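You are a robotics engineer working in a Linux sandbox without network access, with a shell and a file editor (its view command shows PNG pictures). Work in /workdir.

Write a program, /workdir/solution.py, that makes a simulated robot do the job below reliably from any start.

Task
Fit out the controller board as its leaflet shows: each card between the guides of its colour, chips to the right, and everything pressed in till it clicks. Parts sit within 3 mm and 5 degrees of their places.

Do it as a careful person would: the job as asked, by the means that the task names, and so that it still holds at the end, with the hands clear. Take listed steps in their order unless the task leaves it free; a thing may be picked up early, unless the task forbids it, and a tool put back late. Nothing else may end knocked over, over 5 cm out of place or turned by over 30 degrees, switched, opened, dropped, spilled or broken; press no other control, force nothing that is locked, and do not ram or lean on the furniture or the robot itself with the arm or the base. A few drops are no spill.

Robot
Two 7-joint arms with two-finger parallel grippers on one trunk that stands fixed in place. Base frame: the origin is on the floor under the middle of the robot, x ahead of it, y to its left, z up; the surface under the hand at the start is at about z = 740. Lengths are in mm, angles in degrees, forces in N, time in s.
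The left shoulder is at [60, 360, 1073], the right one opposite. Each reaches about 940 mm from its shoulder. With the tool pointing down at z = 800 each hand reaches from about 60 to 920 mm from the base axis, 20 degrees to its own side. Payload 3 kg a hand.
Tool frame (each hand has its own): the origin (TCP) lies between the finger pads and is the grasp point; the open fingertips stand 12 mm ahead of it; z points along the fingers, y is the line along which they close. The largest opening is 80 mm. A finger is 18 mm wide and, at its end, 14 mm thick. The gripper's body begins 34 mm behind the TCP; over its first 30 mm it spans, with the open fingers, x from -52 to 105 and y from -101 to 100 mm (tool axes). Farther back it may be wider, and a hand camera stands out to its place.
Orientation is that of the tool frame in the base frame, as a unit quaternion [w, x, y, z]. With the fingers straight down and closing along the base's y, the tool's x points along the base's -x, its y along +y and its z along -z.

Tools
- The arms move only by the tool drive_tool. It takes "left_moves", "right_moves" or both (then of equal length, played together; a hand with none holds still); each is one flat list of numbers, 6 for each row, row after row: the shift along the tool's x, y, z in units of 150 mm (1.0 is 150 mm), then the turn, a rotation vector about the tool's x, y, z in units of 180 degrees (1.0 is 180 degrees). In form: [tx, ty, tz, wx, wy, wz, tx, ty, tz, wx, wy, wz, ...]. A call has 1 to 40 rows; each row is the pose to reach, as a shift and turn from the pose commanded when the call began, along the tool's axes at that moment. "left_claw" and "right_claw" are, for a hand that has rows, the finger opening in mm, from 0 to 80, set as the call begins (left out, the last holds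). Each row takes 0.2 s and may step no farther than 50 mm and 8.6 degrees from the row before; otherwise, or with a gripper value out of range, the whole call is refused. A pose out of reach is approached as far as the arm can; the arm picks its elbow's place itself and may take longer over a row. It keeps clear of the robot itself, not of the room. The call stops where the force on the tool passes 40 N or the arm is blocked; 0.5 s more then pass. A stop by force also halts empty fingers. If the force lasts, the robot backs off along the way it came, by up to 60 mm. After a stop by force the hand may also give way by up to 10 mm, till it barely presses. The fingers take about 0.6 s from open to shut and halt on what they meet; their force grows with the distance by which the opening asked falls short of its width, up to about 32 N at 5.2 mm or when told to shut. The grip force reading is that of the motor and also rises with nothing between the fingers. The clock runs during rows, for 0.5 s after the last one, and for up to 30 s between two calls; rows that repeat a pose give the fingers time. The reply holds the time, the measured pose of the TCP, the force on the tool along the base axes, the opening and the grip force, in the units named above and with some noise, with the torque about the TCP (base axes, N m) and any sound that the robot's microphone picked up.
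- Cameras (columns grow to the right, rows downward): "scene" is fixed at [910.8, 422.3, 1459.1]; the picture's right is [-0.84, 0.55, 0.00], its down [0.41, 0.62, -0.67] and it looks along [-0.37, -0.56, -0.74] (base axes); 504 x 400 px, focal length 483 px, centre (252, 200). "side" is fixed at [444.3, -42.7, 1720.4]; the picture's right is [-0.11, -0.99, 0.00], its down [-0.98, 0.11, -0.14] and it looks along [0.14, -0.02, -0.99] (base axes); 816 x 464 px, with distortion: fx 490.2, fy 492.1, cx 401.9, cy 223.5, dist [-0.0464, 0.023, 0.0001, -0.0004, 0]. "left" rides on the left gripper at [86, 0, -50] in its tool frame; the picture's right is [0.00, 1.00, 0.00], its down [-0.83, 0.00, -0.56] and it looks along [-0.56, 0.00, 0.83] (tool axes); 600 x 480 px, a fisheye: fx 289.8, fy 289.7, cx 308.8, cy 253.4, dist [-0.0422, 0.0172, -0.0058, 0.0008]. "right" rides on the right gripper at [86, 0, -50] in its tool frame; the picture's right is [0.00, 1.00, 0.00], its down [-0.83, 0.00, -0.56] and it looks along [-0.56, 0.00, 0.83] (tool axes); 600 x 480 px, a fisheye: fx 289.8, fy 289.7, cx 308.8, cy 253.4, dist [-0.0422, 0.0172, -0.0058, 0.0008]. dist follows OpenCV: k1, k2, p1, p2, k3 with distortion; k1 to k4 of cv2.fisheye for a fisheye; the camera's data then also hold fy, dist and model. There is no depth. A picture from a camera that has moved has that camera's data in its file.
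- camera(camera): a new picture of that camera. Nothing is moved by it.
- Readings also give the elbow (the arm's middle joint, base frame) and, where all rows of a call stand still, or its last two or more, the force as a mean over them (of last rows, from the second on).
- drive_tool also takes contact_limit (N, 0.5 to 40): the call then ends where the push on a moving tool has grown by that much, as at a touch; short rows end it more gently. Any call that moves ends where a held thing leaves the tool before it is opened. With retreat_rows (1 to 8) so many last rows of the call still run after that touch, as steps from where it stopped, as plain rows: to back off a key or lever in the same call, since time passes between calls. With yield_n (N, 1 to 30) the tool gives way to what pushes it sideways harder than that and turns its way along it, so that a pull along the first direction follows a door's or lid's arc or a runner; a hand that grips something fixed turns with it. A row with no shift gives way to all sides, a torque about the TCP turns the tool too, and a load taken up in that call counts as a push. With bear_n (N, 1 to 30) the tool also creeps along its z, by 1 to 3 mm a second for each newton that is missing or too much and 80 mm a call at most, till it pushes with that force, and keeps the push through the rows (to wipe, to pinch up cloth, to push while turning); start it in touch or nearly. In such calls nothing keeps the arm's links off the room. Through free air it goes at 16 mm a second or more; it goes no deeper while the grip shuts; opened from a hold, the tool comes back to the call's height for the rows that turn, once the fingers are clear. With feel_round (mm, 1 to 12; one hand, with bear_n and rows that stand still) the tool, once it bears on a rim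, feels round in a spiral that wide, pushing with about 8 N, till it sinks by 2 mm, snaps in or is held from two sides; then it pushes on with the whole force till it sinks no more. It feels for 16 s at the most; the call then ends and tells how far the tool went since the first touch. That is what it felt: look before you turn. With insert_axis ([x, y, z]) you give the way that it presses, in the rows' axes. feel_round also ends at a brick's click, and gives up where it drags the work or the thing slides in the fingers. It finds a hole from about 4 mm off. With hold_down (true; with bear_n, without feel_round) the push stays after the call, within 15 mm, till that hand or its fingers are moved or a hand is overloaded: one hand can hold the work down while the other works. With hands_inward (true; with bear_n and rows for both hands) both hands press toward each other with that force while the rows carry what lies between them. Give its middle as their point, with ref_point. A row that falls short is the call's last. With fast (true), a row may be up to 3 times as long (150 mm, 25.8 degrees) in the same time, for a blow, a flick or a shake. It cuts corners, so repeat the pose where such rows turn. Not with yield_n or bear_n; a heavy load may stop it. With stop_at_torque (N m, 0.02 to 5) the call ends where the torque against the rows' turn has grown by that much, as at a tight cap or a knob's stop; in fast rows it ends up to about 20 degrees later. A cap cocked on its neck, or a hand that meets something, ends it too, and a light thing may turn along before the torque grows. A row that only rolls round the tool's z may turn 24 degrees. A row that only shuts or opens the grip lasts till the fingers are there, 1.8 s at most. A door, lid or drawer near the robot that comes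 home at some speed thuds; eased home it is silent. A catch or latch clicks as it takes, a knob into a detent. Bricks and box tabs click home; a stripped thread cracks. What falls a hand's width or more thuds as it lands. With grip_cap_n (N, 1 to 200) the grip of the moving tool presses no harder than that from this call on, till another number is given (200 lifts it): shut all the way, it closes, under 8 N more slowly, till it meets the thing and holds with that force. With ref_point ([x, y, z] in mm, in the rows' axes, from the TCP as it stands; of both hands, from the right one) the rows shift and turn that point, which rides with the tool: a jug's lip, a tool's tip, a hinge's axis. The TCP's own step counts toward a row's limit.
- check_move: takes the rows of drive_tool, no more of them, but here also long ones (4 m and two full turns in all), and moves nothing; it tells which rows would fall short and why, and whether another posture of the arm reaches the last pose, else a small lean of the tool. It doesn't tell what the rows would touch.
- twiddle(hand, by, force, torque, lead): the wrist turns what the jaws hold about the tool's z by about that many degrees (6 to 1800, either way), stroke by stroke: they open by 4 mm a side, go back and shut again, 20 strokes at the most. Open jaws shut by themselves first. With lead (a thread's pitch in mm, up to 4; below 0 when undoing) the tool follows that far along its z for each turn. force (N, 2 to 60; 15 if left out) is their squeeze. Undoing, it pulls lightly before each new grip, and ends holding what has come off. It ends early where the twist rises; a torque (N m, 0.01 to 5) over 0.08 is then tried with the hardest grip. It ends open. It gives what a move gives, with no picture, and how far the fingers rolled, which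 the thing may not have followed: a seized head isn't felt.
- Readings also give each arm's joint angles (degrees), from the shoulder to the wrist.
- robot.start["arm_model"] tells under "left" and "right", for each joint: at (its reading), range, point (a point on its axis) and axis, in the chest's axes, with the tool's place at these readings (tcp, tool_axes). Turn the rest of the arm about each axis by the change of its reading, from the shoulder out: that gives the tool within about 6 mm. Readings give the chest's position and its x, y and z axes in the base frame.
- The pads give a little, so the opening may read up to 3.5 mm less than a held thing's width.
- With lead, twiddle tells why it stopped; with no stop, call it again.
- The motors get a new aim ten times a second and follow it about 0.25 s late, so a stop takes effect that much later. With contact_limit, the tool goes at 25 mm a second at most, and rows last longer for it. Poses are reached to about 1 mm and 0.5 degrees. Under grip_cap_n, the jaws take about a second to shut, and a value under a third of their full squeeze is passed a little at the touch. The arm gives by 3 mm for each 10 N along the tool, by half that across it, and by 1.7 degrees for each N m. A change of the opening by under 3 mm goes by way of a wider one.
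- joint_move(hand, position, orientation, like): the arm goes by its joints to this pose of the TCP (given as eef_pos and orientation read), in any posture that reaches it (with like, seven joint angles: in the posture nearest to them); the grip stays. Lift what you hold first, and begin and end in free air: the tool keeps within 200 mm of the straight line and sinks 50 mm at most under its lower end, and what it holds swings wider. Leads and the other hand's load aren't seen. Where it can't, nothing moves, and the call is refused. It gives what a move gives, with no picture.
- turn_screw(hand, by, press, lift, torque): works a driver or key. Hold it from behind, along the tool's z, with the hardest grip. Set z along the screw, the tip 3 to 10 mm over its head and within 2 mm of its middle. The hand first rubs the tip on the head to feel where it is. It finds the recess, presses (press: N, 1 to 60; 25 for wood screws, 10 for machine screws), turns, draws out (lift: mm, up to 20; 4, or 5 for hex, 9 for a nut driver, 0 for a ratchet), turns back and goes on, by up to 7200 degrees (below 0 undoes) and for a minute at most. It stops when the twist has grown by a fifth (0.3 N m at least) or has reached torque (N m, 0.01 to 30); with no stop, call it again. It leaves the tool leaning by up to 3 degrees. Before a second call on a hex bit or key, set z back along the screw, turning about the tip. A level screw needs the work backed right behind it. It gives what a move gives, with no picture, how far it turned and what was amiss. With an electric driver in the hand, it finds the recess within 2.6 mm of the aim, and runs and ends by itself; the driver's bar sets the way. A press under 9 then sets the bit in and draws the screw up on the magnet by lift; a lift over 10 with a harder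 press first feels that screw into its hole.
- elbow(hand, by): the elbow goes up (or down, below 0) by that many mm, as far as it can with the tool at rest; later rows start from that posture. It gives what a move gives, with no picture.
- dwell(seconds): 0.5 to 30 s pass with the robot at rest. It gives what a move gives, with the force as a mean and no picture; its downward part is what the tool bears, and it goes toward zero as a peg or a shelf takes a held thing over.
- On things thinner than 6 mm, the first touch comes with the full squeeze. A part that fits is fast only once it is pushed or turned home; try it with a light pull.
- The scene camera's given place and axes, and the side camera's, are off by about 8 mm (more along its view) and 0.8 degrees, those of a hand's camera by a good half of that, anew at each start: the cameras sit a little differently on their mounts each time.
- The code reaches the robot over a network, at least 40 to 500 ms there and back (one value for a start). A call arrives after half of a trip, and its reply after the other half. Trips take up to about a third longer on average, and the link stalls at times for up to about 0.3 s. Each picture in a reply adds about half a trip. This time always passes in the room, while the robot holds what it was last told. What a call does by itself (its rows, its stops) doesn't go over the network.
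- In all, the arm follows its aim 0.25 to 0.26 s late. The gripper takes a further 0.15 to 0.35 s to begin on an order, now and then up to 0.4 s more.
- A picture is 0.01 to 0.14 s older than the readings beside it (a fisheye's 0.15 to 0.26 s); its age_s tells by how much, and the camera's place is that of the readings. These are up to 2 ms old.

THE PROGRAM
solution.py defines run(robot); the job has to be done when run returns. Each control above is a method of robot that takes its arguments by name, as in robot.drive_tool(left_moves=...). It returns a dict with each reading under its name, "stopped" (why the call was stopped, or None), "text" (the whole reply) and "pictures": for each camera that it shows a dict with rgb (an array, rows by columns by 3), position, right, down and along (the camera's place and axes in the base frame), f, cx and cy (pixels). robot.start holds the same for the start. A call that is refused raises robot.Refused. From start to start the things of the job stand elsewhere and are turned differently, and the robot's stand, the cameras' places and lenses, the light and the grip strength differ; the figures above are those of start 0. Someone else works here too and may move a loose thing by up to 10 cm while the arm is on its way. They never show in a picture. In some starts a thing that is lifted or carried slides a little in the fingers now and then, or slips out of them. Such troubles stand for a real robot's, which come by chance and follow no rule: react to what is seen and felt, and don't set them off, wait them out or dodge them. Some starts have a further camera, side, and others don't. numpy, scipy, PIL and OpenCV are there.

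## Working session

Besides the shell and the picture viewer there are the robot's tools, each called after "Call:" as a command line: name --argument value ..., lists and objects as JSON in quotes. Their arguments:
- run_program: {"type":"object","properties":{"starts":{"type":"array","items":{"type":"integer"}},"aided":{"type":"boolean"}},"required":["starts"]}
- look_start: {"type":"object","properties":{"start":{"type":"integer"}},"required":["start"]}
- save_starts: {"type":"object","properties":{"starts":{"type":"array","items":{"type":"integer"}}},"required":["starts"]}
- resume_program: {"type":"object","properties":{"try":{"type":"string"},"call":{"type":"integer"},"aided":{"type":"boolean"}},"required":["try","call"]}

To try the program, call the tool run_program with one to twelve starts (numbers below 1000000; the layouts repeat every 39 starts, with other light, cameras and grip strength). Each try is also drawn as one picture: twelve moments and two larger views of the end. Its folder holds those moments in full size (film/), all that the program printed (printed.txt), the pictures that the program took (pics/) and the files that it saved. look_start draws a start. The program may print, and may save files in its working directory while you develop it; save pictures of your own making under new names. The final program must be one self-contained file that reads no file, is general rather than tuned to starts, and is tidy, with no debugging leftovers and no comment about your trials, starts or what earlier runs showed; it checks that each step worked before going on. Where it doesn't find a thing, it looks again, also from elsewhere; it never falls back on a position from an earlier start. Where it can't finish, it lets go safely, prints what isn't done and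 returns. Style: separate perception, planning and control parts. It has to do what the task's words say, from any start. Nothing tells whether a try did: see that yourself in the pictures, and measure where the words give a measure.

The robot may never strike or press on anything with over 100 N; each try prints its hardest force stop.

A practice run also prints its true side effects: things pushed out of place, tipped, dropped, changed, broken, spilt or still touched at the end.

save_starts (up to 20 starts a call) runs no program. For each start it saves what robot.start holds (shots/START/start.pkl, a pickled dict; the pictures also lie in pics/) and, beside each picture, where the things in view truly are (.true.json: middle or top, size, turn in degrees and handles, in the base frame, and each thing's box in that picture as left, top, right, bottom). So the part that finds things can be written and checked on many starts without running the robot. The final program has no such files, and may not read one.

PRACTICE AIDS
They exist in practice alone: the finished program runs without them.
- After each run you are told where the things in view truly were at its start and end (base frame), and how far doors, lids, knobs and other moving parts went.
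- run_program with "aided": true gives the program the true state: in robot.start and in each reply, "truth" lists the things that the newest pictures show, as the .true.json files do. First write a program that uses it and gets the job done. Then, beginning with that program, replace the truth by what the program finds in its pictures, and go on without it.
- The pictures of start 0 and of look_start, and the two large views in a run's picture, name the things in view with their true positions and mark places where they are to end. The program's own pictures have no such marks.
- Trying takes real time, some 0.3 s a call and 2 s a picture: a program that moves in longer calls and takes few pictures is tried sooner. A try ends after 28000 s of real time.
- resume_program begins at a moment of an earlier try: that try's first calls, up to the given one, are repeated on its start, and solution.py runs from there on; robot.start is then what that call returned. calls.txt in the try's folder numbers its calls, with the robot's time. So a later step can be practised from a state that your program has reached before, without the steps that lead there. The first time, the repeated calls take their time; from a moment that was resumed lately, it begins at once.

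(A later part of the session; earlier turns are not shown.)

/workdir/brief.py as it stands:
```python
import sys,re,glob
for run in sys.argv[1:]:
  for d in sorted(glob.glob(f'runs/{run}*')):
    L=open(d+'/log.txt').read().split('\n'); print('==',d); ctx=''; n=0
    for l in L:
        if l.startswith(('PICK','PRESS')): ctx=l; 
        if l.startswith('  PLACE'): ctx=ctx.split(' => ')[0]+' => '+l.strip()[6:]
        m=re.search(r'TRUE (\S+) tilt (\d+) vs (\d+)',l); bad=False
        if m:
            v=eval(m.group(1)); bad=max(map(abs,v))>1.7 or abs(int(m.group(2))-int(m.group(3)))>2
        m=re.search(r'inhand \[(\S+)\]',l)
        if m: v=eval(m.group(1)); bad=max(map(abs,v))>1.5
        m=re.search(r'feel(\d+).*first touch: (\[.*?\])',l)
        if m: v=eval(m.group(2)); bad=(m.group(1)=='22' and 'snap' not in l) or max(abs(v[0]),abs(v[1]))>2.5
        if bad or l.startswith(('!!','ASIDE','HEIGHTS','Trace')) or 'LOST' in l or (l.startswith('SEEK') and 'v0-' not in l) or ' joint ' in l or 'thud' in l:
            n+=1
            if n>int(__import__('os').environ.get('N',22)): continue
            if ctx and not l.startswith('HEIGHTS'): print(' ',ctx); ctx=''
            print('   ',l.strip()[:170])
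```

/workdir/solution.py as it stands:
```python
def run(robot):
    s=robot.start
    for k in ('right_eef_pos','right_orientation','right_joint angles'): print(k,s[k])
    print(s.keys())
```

```bash
cd /workdir; N=30 python brief.py 023_start568 023_start574 023_start554 023_start545 | grep -v "dropped on purpose" | cut -c1-170; sed -n '/^PRESS.*relay/,/^PICK.*cell/p' runs/023_start568/log.txt | cut -c1-150 | sed 's/the force on the tool changed.*/TOUCH/' | head -60
```

```text
== runs/023_start568
  PICK #45 relay [548.8,60.9,767.5] right w21 open35 tilt35 cost8.3 => #56 loosely tool[861.7,-56.8,802.] tilt35 rel30
    !! INJECTED relay [863.1,-56.1,833.]
    SEEK v16-19 [('relay', '[834.9,-74.3,774.5] up0.03')] lost []
  PICK #125 relay [703.1,-390.6,767.5] right w21 open35 tilt25 cost8.7 => #137 loosely tool[860.5,-103.8,806.7] tilt25 rel30
    #138 241s r joint [777.,-324.6,894.] F[0.3,-0.4,-0.8] w0.0 heard: thud
    !! INJECTED relay [777.,-324.6,894.]
    SEEK v26-29 [('relay', '[622.7,-320.7,754.] up-0.00')] lost []
  PICK #178 white card [675.,122.7,821.4] left w13 open22 tilt10 cost7.2
    !! INJECTED white card [674.1,126.3,910.8]
    SEEK v34-37 [('white card', '[675.2,122.7,821.4] up1.00')] lost []
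  PRESS #317 relay right [870.7,-101.8,815.8] tilt25
    !! #326 the relay did not click when pressed
    SEEK v50-53 [('relay', '[865.9,-103.3,783.3] up1.00')] lost []
  PRESS #338 relay right [870.7,-101.8,815.8] tilt25
    !! #347 the relay did not click when pressed
    SEEK v55-58 [('relay', '[865.6,-103.6,783.4] up1.00')] lost []
  PRESS #360 relay right [865.5,-101.6,813.7] tilt25
    !! #369 the relay did not click when pressed
    SEEK v60-63 [('relay', '[864.8,-103.1,782.9] up1.00')] lost []
  PICK #390 memory cell [698.4,-5.3,757.] right w17 open31 tilt5 cost4.4 => #401 home tool[795.5,-152.,777.6] tilt5 rel31
    #402 654s r joint [795.6,-152.7,874.7] F[0.,0.2,-0.4] w0.0 heard: thud
    v66 TRUE [50.9,-13.1,108.] tilt 120 vs 0
    !! #404 the memory cell has left the fingers
    SEEK v67-70 [('memory cell', '[776.2,-189.3,748.3] up-0.00')] lost []
  PICK #418 memory cell [776.2,-189.3,748.3] right w17 open31 tilt5 cost13.7 => #429 table tool[510.1,65.3,758.4] tilt5 rel31
    v72 TRUE [-2.1,-0.3,-5.9] tilt 118 vs 90
  PICK #544 fuse [725.5,-143.3,745.8] right ROUGH open41 tilt12 cost8.0
    ASIDE
    SEEK v86-89 [('fuse', '[519.7,-87.9,744.5] up0.00')] lost []
  PICK #576 fuse [519.7,-87.9,744.5] right w29 open43 tilt50 cost20.9 => #587 loosely tool[814.4,-114.4,792.7] tilt40 rel32
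    v91 inhand [-1.6,-0.,1.4]
  PICK #609 orange plug [907.8,-243.9,759.5] right ROUGH open30 tilt36 cost6.5
    ASIDE
    SEEK v95-98 [('orange plug', '[515.4,-81.,759.5] up1.00')] lost []
    HEIGHTS v103 [-0.1,-0.1,0.2,-0.,0.1,1.7,1.5,0.5,0.4,0.5,0.7,-0.5,0.2]
== runs/023_start574
  PICK #89 red card [656.2,-28.6,821.4] left w13 open22 tilt20 cost8.5
    !! #98 the red card has left the fingers
    SEEK v19-22 [('red card', '[656.9,-28.2,821.4] up1.00')] lost []
  PICK #151 green card [656.5,7.6,821.4] right w13 open27 tilt25 cost7.6
    !! INJECTED green card [654.4,11.1,875.6]
    SEEK v28-31 [('green card', '[657.3,7.6,821.4] up1.00')] lost []
  PICK #253 memory cell [859.8,-317.5,757.] right w17 open31 tilt10 cost4.4 => #264 home tool[795.4,-202.1,776.8] tilt10 rel31
    v41 TRUE [-2.7,-0.3,21.2] tilt 2 vs 0
  PICK #272 capacitor [785.8,-334.7,763.] right w30 open44 tilt20 cost5.1 => #283 home tool[859.6,-202.7,792.5] tilt20 rel44
    !! INJECTED capacitor [787.1,-331.2,888.2]
    #285 512s r drive [787.1,-331.3,888.3] F[0.3,-0.4,0.6] w54.1 heard: thud
    SEEK v43-46 [('capacitor', '[719.6,-404.4,755.] up0.00')] lost []
  PICK #300 capacitor [719.6,-404.4,755.] right w30 open44 tilt30 cost9.4 => #310 home tool[852.8,-206.1,797.1] tilt60 rel39
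    #314 559s r joint [852.8,-206.4,895.2] F[-0.2,-0.3,-0.1] w28.5 heard: thud
    v48 TRUE [-69.3,-39.4,70.4] tilt 1 vs 0
    !! #316 the capacitor has left the fingers
    SEEK v49-52 [('capacitor', '[777.,-292.3,755.] up-0.00')] lost []
  PICK #332 capacitor [777.,-292.3,755.] right w30 open44 tilt30 cost7.0 => #342 home tool[858.9,-206.6,792.3] tilt60 rel44
    !! INJECTED capacitor [794.2,-276.1,876.3]
    #344 610s r drive [794.1,-275.9,876.2] F[0.,-0.1,-0.6] w54.1 heard: thud
    SEEK v54-57 [('capacitor', '[713.,-287.3,755.] up0.00')] lost []
  PICK #359 capacitor [713.,-287.3,755.] right w30 open44 tilt30 cost12.4
    !! #368 the fingers did not close on the capacitor as expected
    SEEK v59-72 [('capacitor', '[624.9,-306.,755.] up-0.00')] lost []
  PICK #493 fuse [675.1,-196.6,765.] right w9 open23 tilt40 cost10.0 => #508 home tool[808.1,-107.1,788.8] tilt40 rel18
    !! #517 there is no way to take a fuse to its place
    SEEK v84-87 [('fuse', '[720.1,-152.6,744.5] up-0.00')] lost []
  PICK #530 fuse [720.1,-152.6,744.5] right ROUGH open47 tilt12 cost20.6
    ASIDE
    SEEK v89-92 [('fuse', '[520.7,-124.7,744.5] up0.00')] lost []
  PICK #560 fuse [520.7,-124.7,744.5] right w29 open43 tilt30 cost19.9 => #571 slot tool[675.2,-207.4,770.8] tilt60 rel43
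    v94 TRUE [-2.3,-0.2,8.2] tilt 5 vs 0
    v94 inhand [2.6,0.,4.5]
   => #577 slot tool[675.3,-212.6,770.8] tilt60 rel43
    v95 TRUE [-4.2,-0.4,4.1] tilt 5 vs 0
    v96 TRUE [-5.5,0.1,2.8] tilt 5 vs 0
  PICK #633 green plug [832.8,-309.5,747.] right w38 open52 tilt0 cost17.6
    !! #641 the fingers did not close on the green plug as expected
    SEEK v102-105 [('green plug', '[832.9,-314.,747.] up0.00')] lost []
== runs/023_start554
  PICK #82 yellow card [567.3,148.5,821.4] right w13 open22 tilt15 cost8.4 => #94 home tool[785.8,12.8,842.4] tilt15 rel19
    v19 TRUE [0.4,0.2,6.] tilt 1 vs 0
  PICK #220 fuse [838.2,-232.5,762.1] right w29 open43 tilt17 cost12.9 => #231 loosely tool[763.2,-103.8,797.9] tilt5 rel32
    !! INJECTED fuse [827.,-210.7,885.]
    SEEK v33-36 [('fuse', '[859.5,-183.8,750.3] up0.01')] lost []
  PICK #249 fuse [556.8,-95.8,744.5] right w29 open43 tilt0 cost24.0
    !! #258 the fingers did not close on the fuse as expected
    SEEK v38-41 [('fuse', '[517.1,-181.7,744.5] up-0.00')] lost []
  PICK #300 fuse [624.2,-231.2,765.] right w9 open23 tilt50 cost8.7
    !! INJECTED fuse [630.9,-232.6,843.5]
    SEEK v46-59 [('fuse', '[624.7,-231.5,765.] up1.00')] lost []
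  PICK #361 fuse [624.7,-231.5,765.] right w9 open23 tilt35 cost10.0 => #375 home tool[754.9,-108.2,788.3] tilt35 rel18
    !! #384 there is no way to take a fuse to its place
    SEEK v62-65 [('fuse', '[859.4,-183.8,750.5] up-0.01')] lost []
  PICK #396 fuse [859.4,-183.8,750.5] right ROUGH open47 tilt12 cost17.1
    ASIDE
    SEEK v67-70 [('fuse', '[409.6,15.4,744.5] up-0.00')] lost []
  PICK #450 fuse [623.8,-231.2,765.] right w9 open23 tilt50 cost8.4
    !! INJECTED fuse [630.6,-232.2,855.2]
    SEEK v75-88 [('fuse', '[623.2,-231.2,765.] up1.00')] lost []
  PICK #553 green plug [459.3,-154.8,759.5] right w14 open28 tilt15 cost5.4 => #564 home tool[714.2,-101.9,785.1] tilt15 rel23
    v94 TRUE [-0.9,0.1,4.3] tilt 1 vs 0
    HEIGHTS v95 [-0.5,-0.8,-0.4,-0.6,-0.4,-0.3,0.1,0.4,0.3,0.2,0.2,-0.3,0.4]
== runs/023_start545
  PICK #45 relay [653.3,-312.,767.5] right w21 open35 tilt30 cost8.2 => #56 loosely tool[862.3,-57.5,801.8] tilt30 rel30
    !! INJECTED relay [733.9,-267.7,887.8]
    #58 119s r drive [733.8,-267.8,887.7] F[-0.1,0.4,0.] w45.5 heard: thud
    SEEK v15-18 [('relay', '[556.3,-413.3,755.1] up-0.03')] lost []
  PICK #73 relay [560.7,-98.6,767.5] right w21 open35 tilt30 cost8.4 => #83 loosely tool[862.1,-57.5,801.7] tilt30 rel30
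    !! INJECTED relay [740.1,-58.8,897.6]
    #85 163s r drive [739.,-58.2,897.7] F[0.1,0.8,0.2] w45.1 heard: thud
    SEEK v20-23 [('relay', '[551.3,-59.3,767.5] up1.00')] lost []
  PICK #101 relay [551.3,-59.3,767.5] right w21 open35 tilt30 cost12.2
    v24 LOST ['relay']
    !! #106 something is no longer where it was
    SEEK v25-28 [('relay', '[546.3,-59.4,750.5] up0.00')] lost []
  PICK #118 relay [556.3,-413.3,755.1] right w21 open35 tilt42 cost15.0
    !! #126 the fingers did not close on the relay as expected
    SEEK v30-43 [('relay', '[553.9,-417.8,750.5] up-0.00')] lost []
  PICK #219 relay [546.,-59.5,750.5] right w28 open42 tilt5 cost20.6 => #231 table tool[595.3,-315.,753.9] tilt5 rel42
    v50 TRUE [-2.5,-0.2,13.2] tilt 90 vs 90
  PICK #286 white card [635.8,106.6,821.4] left w13 open22 tilt11 cost7.2 => #298 home tool[838.2,135.5,841.4] tilt10 rel27
    !! INJECTED white card [657.9,109.4,937.3]
    SEEK v57-60 [('white card', None)] lost ['white card']
    SEEK v61-74 [('white card', '[455.8,81.,747.1] up0.08')] lost []
  PICK #421 yellow card [634.7,178.6,821.4] left w13 open22 tilt20 cost9.3 => #433 home tool[836.7,63.5,841.8] tilt20 rel19
    v83 TRUE [1.4,0.4,2.8] tilt 1 vs 0
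  PRESS #479 relay right [870.7,-55.5,815.8] tilt25
    #488 893s r joint [873.1,-55.1,866.5] F[0.2,-0.3,0.5] w0.2 heard: snap
  PICK #496 memory cell [608.7,-109.3,757.] right w17 open31 tilt5 cost4.4 => #507 home tool[795.5,-152.4,778.1] tilt5 rel31
    v91 TRUE [1.9,0.1,12.4] tilt 1 vs 0
    HEIGHTS v110 [0.,-0.2,0.3,-0.,0.3,1.1,0.8,0.9,0.8,0.6,0.5,-0.2,-0.4]
PRESS #308 relay right [870.6,-54.8,815.8] tilt25
    #309 522s r drive [834.7,-9.2,864.7] F[-0.1,-0.7,-0.6] w0.0 
    v48 track relay [0.3,0.3,-0.] [-0.,0.,0.1] g0.46
    #314 528s r grope4 [870.8,-55.1,821.7] F[-0.4,-0.5,0.4] w0.0 TOUCH
    #315 530s r grope20 [872.7,-54.5,816.9] F[-0.8,-1.6,15.2] w0.0 
    #316 531s r grope28 [872.9,-54.5,816.7] F[-7.5,-5.4,32.5] w0.0 
PRESS #317 relay right [870.7,-101.8,815.8] tilt25
    #318 534s r drive [872.8,-54.5,866.8] F[-0.6,0.4,0.1] w0.0 
    v49 track relay [0.6,1.,-0.] [-0.,0.,0.1] g0.85
    #323 539s r grope4 [871.,-102.1,821.4] F[0.8,-0.2,0.] w0.0 TOUCH
    #324 541s r grope20 [873.2,-101.3,818.4] F[-0.5,-1.1,18.6] w0.0 
    #325 542s r grope28 [874.4,-101.1,817.9] F[-7.9,-3.7,36.7] w0.0 
!! #326 the relay did not click when pressed
SEEK v50-53 [('relay', '[865.9,-103.3,783.3] up1.00')] lost []
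PRESS #338 relay right [870.7,-101.8,815.8] tilt25
    #339 560s r drive [836.9,-86.5,892.5] F[-0.2,-0.6,-0.1] w0.0 
    v54 track relay [-0.3,0.1,0.1] [-0.1,-0.1,-0.4] g0.73
    #344 566s r grope4 [870.6,-102.,817.9] F[-0.1,1.,0.1] w0.0 TOUCH
    #345 567s r grope20 [871.3,-102.2,817.6] F[-0.6,-1.1,3.1] w0.0 TOUCH
    #346 569s r grope28 [871.5,-102.2,817.5] F[-7.4,-3.5,20.4] w0.0 
!! #347 the relay did not click when pressed
SEEK v55-58 [('relay', '[865.6,-103.6,783.4] up1.00')] lost []
PRESS #360 relay right [865.5,-101.6,813.7] tilt25
    #361 590s r drive [838.5,-86.9,892.7] F[0.1,-0.4,0.3] w0.0 
    v59 track relay [-0.,0.3,0.1] [0.3,0.1,0.1] g0.80
    #366 597s r grope4 [865.3,-102.1,815.9] F[0.1,-1.,0.2] w0.0 TOUCH
    #367 599s r grope20 [866.,-101.6,815.6] F[-0.2,0.7,1.3] w0.0 TOUCH
    #368 600s r grope28 [865.8,-101.1,815.3] F[-8.6,-1.2,20.1] w0.0 
!! #369 the relay did not click when pressed
SEEK v60-63 [('relay', '[864.8,-103.1,782.9] up1.00')] lost []
PRESS #381 relay right [866.,-102.2,813.7] tilt25
    #382 620s r drive [838.1,-86.9,892.3] F[-0.7,0.4,0.] w0.0 
    v64 track relay [-0.,-0.5,0.] [0.,0.,0.3] g0.84
    #387 627s r grope4 [866.,-102.1,815.2] F[0.4,0.5,0.] w0.0 TOUCH
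    #388 629s r grope20 [866.5,-102.3,815.] F[-0.7,-0.2,2.7] w0.0 TOUCH
    #389 630s r grope28 [866.5,-102.2,814.8] F[-7.4,-2.8,19.1] w0.0 
PICK #390 memory cell [698.4,-5.3,757.] right w17 open31 tilt5 cost4.4
```

```bash
cd /workdir && wc -l src/*.py && cat build.py && cat src/q_job.py
```

```text
    87 src/a_base.py
   279 src/b_shapes.py
   126 src/c_view.py
    76 src/d_edges.py
   145 src/e_search.py
    82 src/f_calibrate.py
   243 src/g_scene.py
   268 src/k_motion.py
   249 src/l_plan.py
    88 src/p_arm.py
   262 src/q_job.py
   175 src/r_run.py
  2080 total
import glob,sys
def source(skip=()):
    return '\n\n'.join(open(f).read().strip('\n')+'\n' for f in sorted(glob.glob('/workdir/src/[a-z]_*.py')) if not any(s in f for s in skip))
if __name__=='__main__':
    s=source()
    for f in sys.argv[1:]: s+='\n\n'+open(f).read()
    open('/workdir/solution.py','w').write(s)
# Views as (x, y, distance, yaw, pitch): wide ones in front of the robot, the others from a place of interest.
WIDE_VIEWS = {"right": ((520, -270, 330, 0, 20), (780, -320, 330, 0, 10)),
              "left": ((520, 120, 330, 0, 20), (760, 200, 330, 0, 15))}
CLOSE_VIEWS = {"right": ((-10, -100, 200, -70, 15), (0, -100, 250, 0, 5), (-150, -110, 260, 60, 25),
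                         (0, -100, 200, 100, 20), (10, -80, 190, 170, 34)),
               "left": ((0, 70, 210, 70, 15), (0, 70, 250, 0, 5), (-150, 90, 260, -60, 25),
                        (0, 70, 210, -100, 20), (10, 70, 200, -170, 34))}
LOCAL_VIEWS = ((0, 0, 250, -75, 20), (0, 0, 280, 0, 10), (0, 0, 250, 75, 20), (0, 0, 230, 150, 30))
CHECK_VIEWS = ((0, -90, 190, -70, 0), (0, -90, 200, 0, -10), (10, 70, 250, 0, -5))
# How much higher than need be a part is lined up, as it may have slid down in the fingers.
LEEWAY = 12


class Explorer:
    """Moves the hands through free air, and looks with their cameras."""

    def __init__(self, robot):
        self.scene = Scene(robot.start)
        self.hands = {name: Hand(robot, name) for name in HANDS}

    def router(self, hand):
        load = carry(inverse(hand.grip), hand.part.shape.skin) if hand.part else np.zeros((0, 3))
        return Router(hand.kinematics, Terrain(self.scene.solids()), hand.opening, load)

    def go(self, hand, poses):
        """Take the hand to the first of the poses that it can get to; tells whether there was one."""
        router = self.router(hand)
        poses = poses[router.rise(poses) < 8]
        for joints, cost in zip(*router.postures(poses)):
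            path = router.route(hand.joints, joints) if cost < np.inf and router.room(joints[None])[0] == 0 else None
            if path:
                hand.follow(path)
                return True
        return False

    def go_straight(self, hand, pose):
        hand.follow(Router(hand.kinematics, None).straight(hand.joints, pose, 2))

    def go_up(self, hand, pose, tolerance):
        """Rise straight to a pose; where no joint path leads there, the arm is left to find its own way."""
        path = Router(hand.kinematics, None).straight(hand.joints, pose, tolerance)
        if path:
            hand.follow(path)
        else:
            hand.grope(-hand.height_over(pose), 10)

    def hover(self, hand, pose):
        """Take the hand to a safe height right over a pose, in a posture from which it can go down."""
        router = self.router(hand)
        rise = max(router.rise(pose), 0)
        (low,), (cost,) = router.postures(pose[None], rise)
        high = router.follow(low, shifted(pose, rise * EZ)) if cost < np.inf else None
        hand.follow(None if high is None else router.route(hand.joints, high))

    def lift(self, hand):
        """Take the hand straight up to a safe height."""
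        pose, rise = hand.pose, self.router(hand).rise(hand.pose)
        if rise > 55:
            self.go_up(hand, shifted(pose, 40 * EZ), 0.5)
        if rise > 12:
            self.go_up(hand, shifted(pose, rise * EZ), 2)

    def park(self, hand):
        there = np.linalg.norm(difference(hand.pose, PARKED[hand.name])) < 10
        if not there and not self.go(hand, shifted(PARKED[hand.name], np.outer((0, 40), EZ))):
            raise Setback(f"the {hand.name} arm cannot get out of the way")

    def take_turn(self, name):
        """The hand that is to work, once the other one is out of its way."""
        self.park(self.hands[HANDS[1 - HANDS.index(name)]])
        return self.hands[name]

    def view(self, hand):
        view = self.scene.view(hand.picture(), hand.name, hand.pose, hand.opening)
        if hand.part:
            view.hand.append(hand.part.shape.solids.at(hand.pose @ inverse(hand.grip)))
        return view

    def look(self, name, stations, origin=(0, 0)):
        """Views from the stations; a hand that holds a part looks past it."""
        hand = self.take_turn(name)
        sight = hand.mount @ frame(rotation=turn(20 * bool(hand.part) * EY))
        return [self.view(hand) for x, y, *aim in stations
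                if self.go(hand, viewpoints(sight, np.array([x + origin[0], y + origin[1], TABLE + 10]), *aim))]

    def survey(self):
        """Look all over the bench, and find the board and everything on and around it."""
        scene, first = self.scene, self.scene.leaflet.pose is None
        views = self.look("left", WIDE_VIEWS["left"]) + self.look("right", WIDE_VIEWS["right"])
        if first:
            scene.guess_board(scene.first_views + views)
        for name in HANDS:
            views += self.look(name, CLOSE_VIEWS[name], scene.board.pose[:2, 3])
        if first and not scene.measure_board(views):
            scene.first_views += views
            scene.board.pose = scene.leaflet.pose = None
            raise Setback("the board was not found")
        scene.seek(views)

    def find_lost(self, nearby):
        """Look for lost things everywhere; if nearby, first where they were last."""
        searched = []
        for thing in self.scene.lost() if nearby else []:
            place = thing.last_seen
            if thing.pose is None and place is not None and all(np.linalg.norm(place - p) > 100 for p in searched):
                searched.append(place)
                self.scene.seek(self.look(HANDS[int(place[1] > 60)], LOCAL_VIEWS, place), nearby=True)
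        if self.scene.lost():
            self.survey()


class Handler(Explorer):
    """Picks parts up, puts them down and presses them home."""

    def check_around(self, view, target):
        if not self.scene.review(view, target):
            raise Setback("something is no longer where it was")

    def check_hold(self, hand):
        if not hand.has_hold():
            raise Setback(f"the {hand.part.kind} has left the fingers")

    def pick(self, part, transfer):
        hand = self.take_turn(transfer.hand)
        hand.set_opening(transfer.opening)
        self.hover(hand, part.pose @ transfer.grip)
        self.check_around(self.view(hand), part)
        tool = part.pose @ transfer.grip
        approach = self.router(hand).approach(tool)
        self.go_straight(hand, shifted(tool, approach * EZ))
        if hand.grope(-approach, 4) and hand.height_over(tool) > 2:
            part.lose()
            raise Setback(f"the fingers met something beside the {part.kind}")
        hand.set_opening(0)
        hand.part, hand.first_down = part, -hand.pose[2, :3]
        hand.grip = nudged(transfer.grip, difference(tool, hand.pose) * [1, 0, 1, 0, 1, 0])
        hand.width = transfer.stop and width_at(part.shape, hand.grip)
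        part.pose, part.held, part.step = None, True, None
        if not (hand.knows_grip() if transfer.stop else hand.has_hold()):
            self.let_go(hand, transfer.opening).lose(tool[:3, 3])
            raise Setback(f"the fingers did not close on the {part.kind} as expected")
        self.draw_out(hand, transfer.opening)
        self.lift(hand)

    def draw_out(self, hand, opening):
        """Raise the part gently. One that leans in a slot is first stood upright, or it would jam there."""
        part, pose = hand.part, hand.pose @ inverse(hand.grip)
        holder = self.scene.holder_of(part.kind, pose)
        if holder:
            pivot = frame(carry(pose, (holder.shape.height - SLOT_FLOOR) / 2 * EZ))
            righting = np.append(np.zeros(3), np.degrees(np.cross(pose[:3, 1], pose[:3, 1] * [1, 1, 0])))
            self.go_straight(hand, nudged(pivot, righting) @ inverse(pivot) @ hand.pose)
        start, caught = hand.pose, hand.grope(28, 2.5)
        self.check_hold(hand)
        if caught:
            self.go_straight(hand, start)
            self.let_go(hand, opening).lose()
            raise Setback(f"the {part.kind} is caught on something")

    def let_go(self, hand, opening):
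        """Open the fingers; returns the part, which is taken to stay where they held it."""
        part = hand.part
        hand.set_opening(opening)
        part.pose, part.held = hand.pose @ inverse(hand.grip), False
        hand.part = hand.grip = None
        return part

    def has_slid(self, hand, view=None):
        """Allow for a slide of the held part; tells whether that calls for a new plan.

        A slide straight down does no harm, as parts are lowered by feel.
        """
        self.check_hold(hand)
        shape, slide = hand.part.shape, np.zeros(3)
        if -hand.pose[2, :3] @ hand.first_down < 0.96:
            view = view or self.view(hand)
            slide = self.scene.slide(view, shape, hand.pose, hand.grip, hand.first_down)
            hand.grip = hand.grip @ frame(-slide)
        if view and self.scene.rules_out(view, shape, hand.pose @ inverse(hand.grip)):
            hand.width = None
        return np.linalg.norm(slide) > 3 or not hand.knows_grip()

    def place(self, hand, transfer):
        """Put the held part at its stop; tells whether it did, or has to be planned for anew."""
        stop, part = transfer.stop, hand.part
        target = transfer.target if stop.holder is None else inverse(stop.holder.pose) @ transfer.target
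        self.hover(hand, transfer.target @ hand.grip)
        view = self.view(hand)
        if self.has_slid(hand, view):
            return False
        self.check_around(view, stop.holder)
        target = target if stop.holder is None else stop.holder.pose @ target
        for width in (3, 4, 6):
            if not self.line_up(hand, shifted(target, (stop.depth + LEEWAY) * EZ)):
                self.lift(hand)
                return False
            if (self.push_home if stop.way == "home" else self.set_down)(hand, target, stop.depth, width):
                self.let_go(hand, transfer.release)
                part.pose = target
                self.lift(hand)
                return True
        hand.width = None
        raise Setback(f"the {part.kind} did not go in")

    def line_up(self, hand, pose):
        """Hold the part at a pose; tells whether it still sits in the fingers well enough for that."""
        self.go_straight(hand, pose @ hand.grip)
        if self.has_slid(hand):
            return False
        if np.linalg.norm(difference(hand.pose, pose @ hand.grip)) > 1:
            self.go_straight(hand, pose @ hand.grip)
        return True

    def push_home(self, hand, target, depth, width):
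        """Push the part into its socket; tells whether it clicked or sticks there, else it is drawn out again."""
        tool, clicks = target @ hand.grip, hand.clicks
        if hand.grope(-hand.height_over(tool) - 4, 3) and hand.clicks == clicks:
            hand.feel_in(22, width)
        hand.part.seated = hand.clicks > clicks and hand.height_over(tool) > -LEEWAY
        return hand.part.seated or hand.grope(depth + LEEWAY - hand.height_over(tool), 12)

    def set_down(self, hand, target, depth, width):
        """Lower the part gently onto the table or so deep into a hole; tells whether it stands there."""
        tool, clicks = target @ hand.grip, hand.clicks
        if not hand.grope(-hand.height_over(tool) - 7, 2.5, pace=1.8):
            return False
        sank = depth and hand.height_over(tool) > depth - 2 and hand.feel_in(3, width)
        hand.part.seated = hand.clicks > clicks
        stands = not depth or sank or hand.part.seated or hand.height_over(tool) <= depth - 2
        return stands or hand.grope(depth + LEEWAY - hand.height_over(tool), 12)

    def put_aside(self, hand, spots):
        """Set the held part down on bare table, however it sits in the fingers."""
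        router, yaws = self.router(hand), turn(np.outer(np.arange(0, 360, 45), EZ))
        poses = np.concatenate([frame((*spot, TABLE), yaws @ hand.pose[:3, :3]) for spot in spots])
        poses = shifted(poses, np.outer(router.rise(poses) - SAFE_HEIGHT + TABLE, EZ))
        tool = poses[router.postures(poses, 110)[1].argmin()]
        self.hover(hand, tool)
        self.go_straight(hand, shifted(tool, 50 * EZ))
        hand.grope(-70, 3)
        self.let_go(hand, hand.opening + 15).lose()
        self.lift(hand)

    def press(self, part, name, tool):
        """Push a part that stands in its socket home with the fingertips."""
        hand = self.take_turn(name)
        hand.set_opening(0)
        self.hover(hand, tool)
        self.check_around(self.view(hand), part)
        self.go_straight(hand, shifted(tool, 22 * EZ))
        clicks = hand.clicks
        touched = hand.grope(-26, 4) and hand.height_over(tool) < part.shape.entry
        for force in (20, 28):
            if touched and hand.clicks == clicks:
                hand.grope(-hand.height_over(tool) - 12, force)
        part.seated = touched and (hand.clicks > clicks or abs(hand.height_over(tool)) < 1.5)
        if part.seated:
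            part.pose = self.scene.socket(part.step)
        self.lift(hand)
        if not part.seated:
            part.lose()
            raise Setback(f"the {part.kind} did not click when pressed")
```

```bash
cd /workdir && cat src/r_run.py src/p_arm.py
```

```text
class Job(Handler):
    """Works through the leaflet's steps."""

    def __init__(self, robot):
        super().__init__(robot)
        self.arms = {name: hand.kinematics for name, hand in self.hands.items()}
        self.failures = []

    def part_in(self, step):
        return next((part for part in self.scene.parts if part.step == step), None)

    def undone(self):
        return [step for step in range(len(STEPS)) if not (self.part_in(step) and self.part_in(step).seated)]

    def busy_hand(self):
        return next((hand for hand in self.hands.values() if hand.part), None)

    def spots(self, terrain):
        return terrain.free_spots((max(self.scene.board.pose[0, 3] - 370, 380), -440), (740, 280))

    def shut_in(self):
        """The steps whose sockets no hand could get at once the parts before them are in."""
        scene, steps = self.scene, []
        solids = scene.solids(*scene.loose())
        for step, (kind, _) in enumerate(STEPS):
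            stops = socket_stops(SHAPES[kind], scene.socket(step))
            if len(stops) > 1 and Planner(self.arms, solids, SHAPES[kind]).rate(stops).min() == np.inf:
                steps.append(step)
            solids.append(SHAPES[kind].solids.at(scene.socket(step)))
        return steps

    def plan(self, part, goals=None):
        """The next transfer of a part toward its goals; with none, to any bare spot on the table."""
        hand = self.busy_hand()
        planner = Planner(self.arms, self.scene.solids(part), part.shape, self.failures,
                          hand and (hand.name, hand.grip))
        if goals is None:
            spots = self.spots(Terrain(self.scene.solids()))
            return planner.plan(part.pose, planner.table_stops(spots, part.shape.rests), [], [])
        holder, slots = self.scene.slots(part.kind)
        others = [other.place for other in self.scene.parts if other is not part and other.pose is not None]
        slots = [Stop("slot", holder.pose @ slot, holder.shape.height - SLOT_FLOOR, holder) for slot in slots
                 if all(np.linalg.norm(carry(holder.pose @ slot, part.shape.body) - place) > 22 for place in others)]
        return planner.plan(part.pose, goals, slots, self.spots(planner.terrain))

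    def snatch(self, part, without=()):
        return Planner(self.arms, self.scene.solids(*without), part.shape, self.failures).snatch(part.pose)

    def free_up(self, part, others):
        """The transfer that best brings a shut-in part into the open: its own, or that of a neighbour."""
        own = self.snatch(part)
        distances = {other: np.linalg.norm(other.place - part.place) for other in others if other is not part}
        near = [other for other in sorted(distances, key=distances.get) if distances[other] < 130]
        if near and (own is None or own.cost > 7):
            freed = self.snatch(part, near)
            for other in near if freed and (own is None or freed.cost < own.cost - 2) else []:
                transfer = self.plan(other) or (own is None and self.snatch(other))
                if transfer:
                    return other, transfer
        return part, own

    def next_transfer(self, kind, goals):
        """Which part to take and how.

        First comes what has fallen on the board, then a part of the kind that can go toward its goals.
        Failing that, such a part or a neighbour of it is brought into the open.
        """
        free = [part for part in self.scene.parts if part.pose is not None and part.step is None]
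        for part in filter(self.scene.on_board, free):
            transfer = self.plan(part, goals if part.kind == kind else None) or self.snatch(part)
            if transfer:
                return part, transfer
        wanted = [part for part in free if part.kind == kind]
        plans = [(part, transfer) for part in wanted for transfer in [self.plan(part, goals)] if transfer]
        if plans:
            return min(plans, key=lambda plan: plan[1].cost)
        for part in wanted:
            other, transfer = self.free_up(part, free)
            if transfer:
                return other, transfer
        for part in wanted:
            part.lose()
        raise Setback(f"there is no way to take a {kind} to its place")

    def advance(self, step, loosely):
        """Do the next thing that brings a step nearer to its end."""
        kind, socket, hand, part = STEPS[step][0], self.scene.socket(step), self.busy_hand(), self.part_in(step)
        goals = socket_stops(SHAPES[kind], socket)[loosely:]
        if hand:
            part = hand.part
            transfer = hand.knows_grip() and self.plan(part, goals if part.kind == kind else None)
        elif part:
            press = Planner(self.arms, self.scene.solids(part), part.shape, self.failures).press(socket)
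            if press is None:
                raise Setback(f"no hand can press on the {kind}")
            self.failures.append(press)
            return self.press(part, *press)
        else:
            part, transfer = self.next_transfer(kind, goals)
            self.failures.append((transfer.hand, part.pose @ transfer.grip))
            self.pick(part, transfer)
            self.failures.pop()
        hand = self.take_turn(self.busy_hand().name)
        if not (transfer and transfer.stop):
            return self.put_aside(hand, self.spots(Terrain(self.scene.solids())))
        self.failures.append((hand.name, transfer.target @ hand.grip))
        if self.place(hand, transfer) and transfer.stop.final:
            part.step = step
        self.failures.pop()

    def recover(self):
        """Get the hands up, and note what they have lost."""
        for hand in self.hands.values():
            if hand.part:
                hand.settle()
                if not hand.has_hold():
                    self.let_go(hand, 0).lose()
            self.lift(hand)

    def persist(self, done, action, tries=24):
        """Repeat an action until it has done its work, looking again after each setback."""
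        self.failures = []
        for attempt in range(tries):
            try:
                self.recover()
                if self.scene.lost():
                    self.find_lost(nearby=attempt % 5 < 4)
                if done():
                    return
                action()
            except Setback as setback:
                print(f"Trying again, as {setback}.")
        raise Setback("too many tries failed")

    def inspect(self):
        """Look at the board, and reopen the steps whose parts are missing or stand too high."""
        views = self.look("right", CHECK_VIEWS, self.scene.board.pose[:2, 3])
        for part, height in self.scene.heights(views).items():
            if np.isnan(height):
                part.lose()
            elif height > 3:
                part.pose, part.seated = shifted(part.pose, height * EZ), False

    def work(self):
        self.persist(lambda: self.scene.leaflet.pose is not None, self.survey, tries=3)
        for step in self.shut_in():
            self.persist(lambda: self.part_in(step), lambda: self.advance(step, loosely=True))
        for _ in range(2):
            for step in self.undone():
                self.persist(lambda: step not in self.undone(), lambda: self.advance(step, loosely=False))
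            self.inspect()
            if not self.undone():
                return

    def withdraw(self):
        """Let go of what is held, and take the hands clear."""
        for hand in self.hands.values():
            try:
                self.recover()
                if hand.part:
                    self.put_aside(hand, self.spots(Terrain(self.scene.solids())))
                self.park(hand)
            except Setback as setback:
                print(f"While withdrawing, {setback}.")


def run(robot):
    job = Job(robot)
    try:
        job.work()
    except Setback as setback:
        print(f"Giving up, as {setback}.")
    job.withdraw()
    left = [STEPS[step][0] for step in job.undone()]
    print(f"Not done: {', '.join(left)}." if left else "All parts have clicked home.")
# ======================================================================================
# Control
# ======================================================================================

class Setback(Exception):
    """A step did not go as planned; the robot has to look and plan again."""


class Hand:
    """One arm's moves, its latest readings, and the part that it holds."""

    def __init__(self, robot, name):
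        self.robot, self.name = robot, name
        self.kinematics = Kinematics(robot.start, name)
        self.part = self.grip = self.width = self.first_down = None
        self.clicks = 0
        self.note(robot.start)
        self.mount = inverse(self.pose) @ View(robot.start["pictures"][name], name).stated

    def note(self, reply):
        self.pose = read_pose(reply, self.name)
        self.joints = self.kinematics.solve(self.pose[None], np.array([reply[f"{self.name}_joint angles"]]), 4)[0][0]
        self.opening = reply[f"{self.name}_grip_width"]
        self.clicks += bool(re.search(r"heard:.*(snap|click)", reply["text"]))
        return reply

    def call(self, control, **arguments):
        try:
            return self.note(getattr(self.robot, control)(**arguments))
        except self.robot.Refused as refusal:
            raise Setback(f"the {self.name} arm refused a move: {refusal}") from None

    def has_hold(self):
        return self.part is not None and self.opening > 1

    def knows_grip(self):
        """Whether the part sits in the fingers as planned."""
        return self.width is not None and abs(self.opening + 1 - self.width) < 3

    def height_over(self, pose):
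        return self.pose[2, 3] - pose[2, 3]

    def follow(self, path, halvings=3):
        """Go through the postures; a move that is refused is tried in two halves."""
        if path is None:
            raise Setback(f"the {self.name} arm has no free way")
        for joints in path:
            pose = self.kinematics.forward(joints)[0]
            x, y, z, w = Rotation.from_matrix(pose[:3, :3]).as_quat().tolist()
            try:
                reply = self.call("joint_move", hand=self.name, position=pose[:3, 3].tolist(),
                                  orientation=[w, x, y, z], like=joints.tolist())
            except Setback:
                if not halvings:
                    raise
                self.follow([(self.joints + joints) / 2, joints], halvings - 1)
            else:
                if reply["stopped"]:
                    raise Setback(f"the {self.name} arm was stopped on its way")

    def drive(self, rise=0, rows=1, opening=None, **options):
        """A move straight up or down."""
        step = np.append(rise * self.pose[2, :3] / 150, np.zeros(3))
        options[f"{self.name}_moves"] = np.outer(np.arange(1, rows + 1) / rows, step).ravel().tolist()
        if opening is not None:
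            options[f"{self.name}_claw"] = float(np.clip(opening, 0, 80))
        return self.call("drive_tool", **options)

    def grope(self, rise, force, pace=4.0):
        """Move up or down, by pace mm a row, until the push has grown by the force; tells whether it did."""
        return bool(self.drive(rise, int(min(abs(rise) / pace + 1, 40)), contact_limit=force)["stopped"])

    def feel_in(self, force, width):
        """Feel downward for a hole and push into it; tells whether one was felt."""
        reply = self.drive(rows=2, bear_n=force, feel_round=width, insert_axis=(-self.pose[2, :3]).tolist())
        return "sank" in (reply["stopped"] or "")

    def set_opening(self, opening):
        self.drive(opening=opening)
        if opening and abs(self.opening - min(opening, 80)) > 1.5:
            self.drive(rows=3, opening=opening)

    def settle(self):
        self.call("dwell", seconds=0.5)

    def picture(self):
        self.settle()
        return self.robot.camera(camera=self.name)["pictures"][self.name]
```

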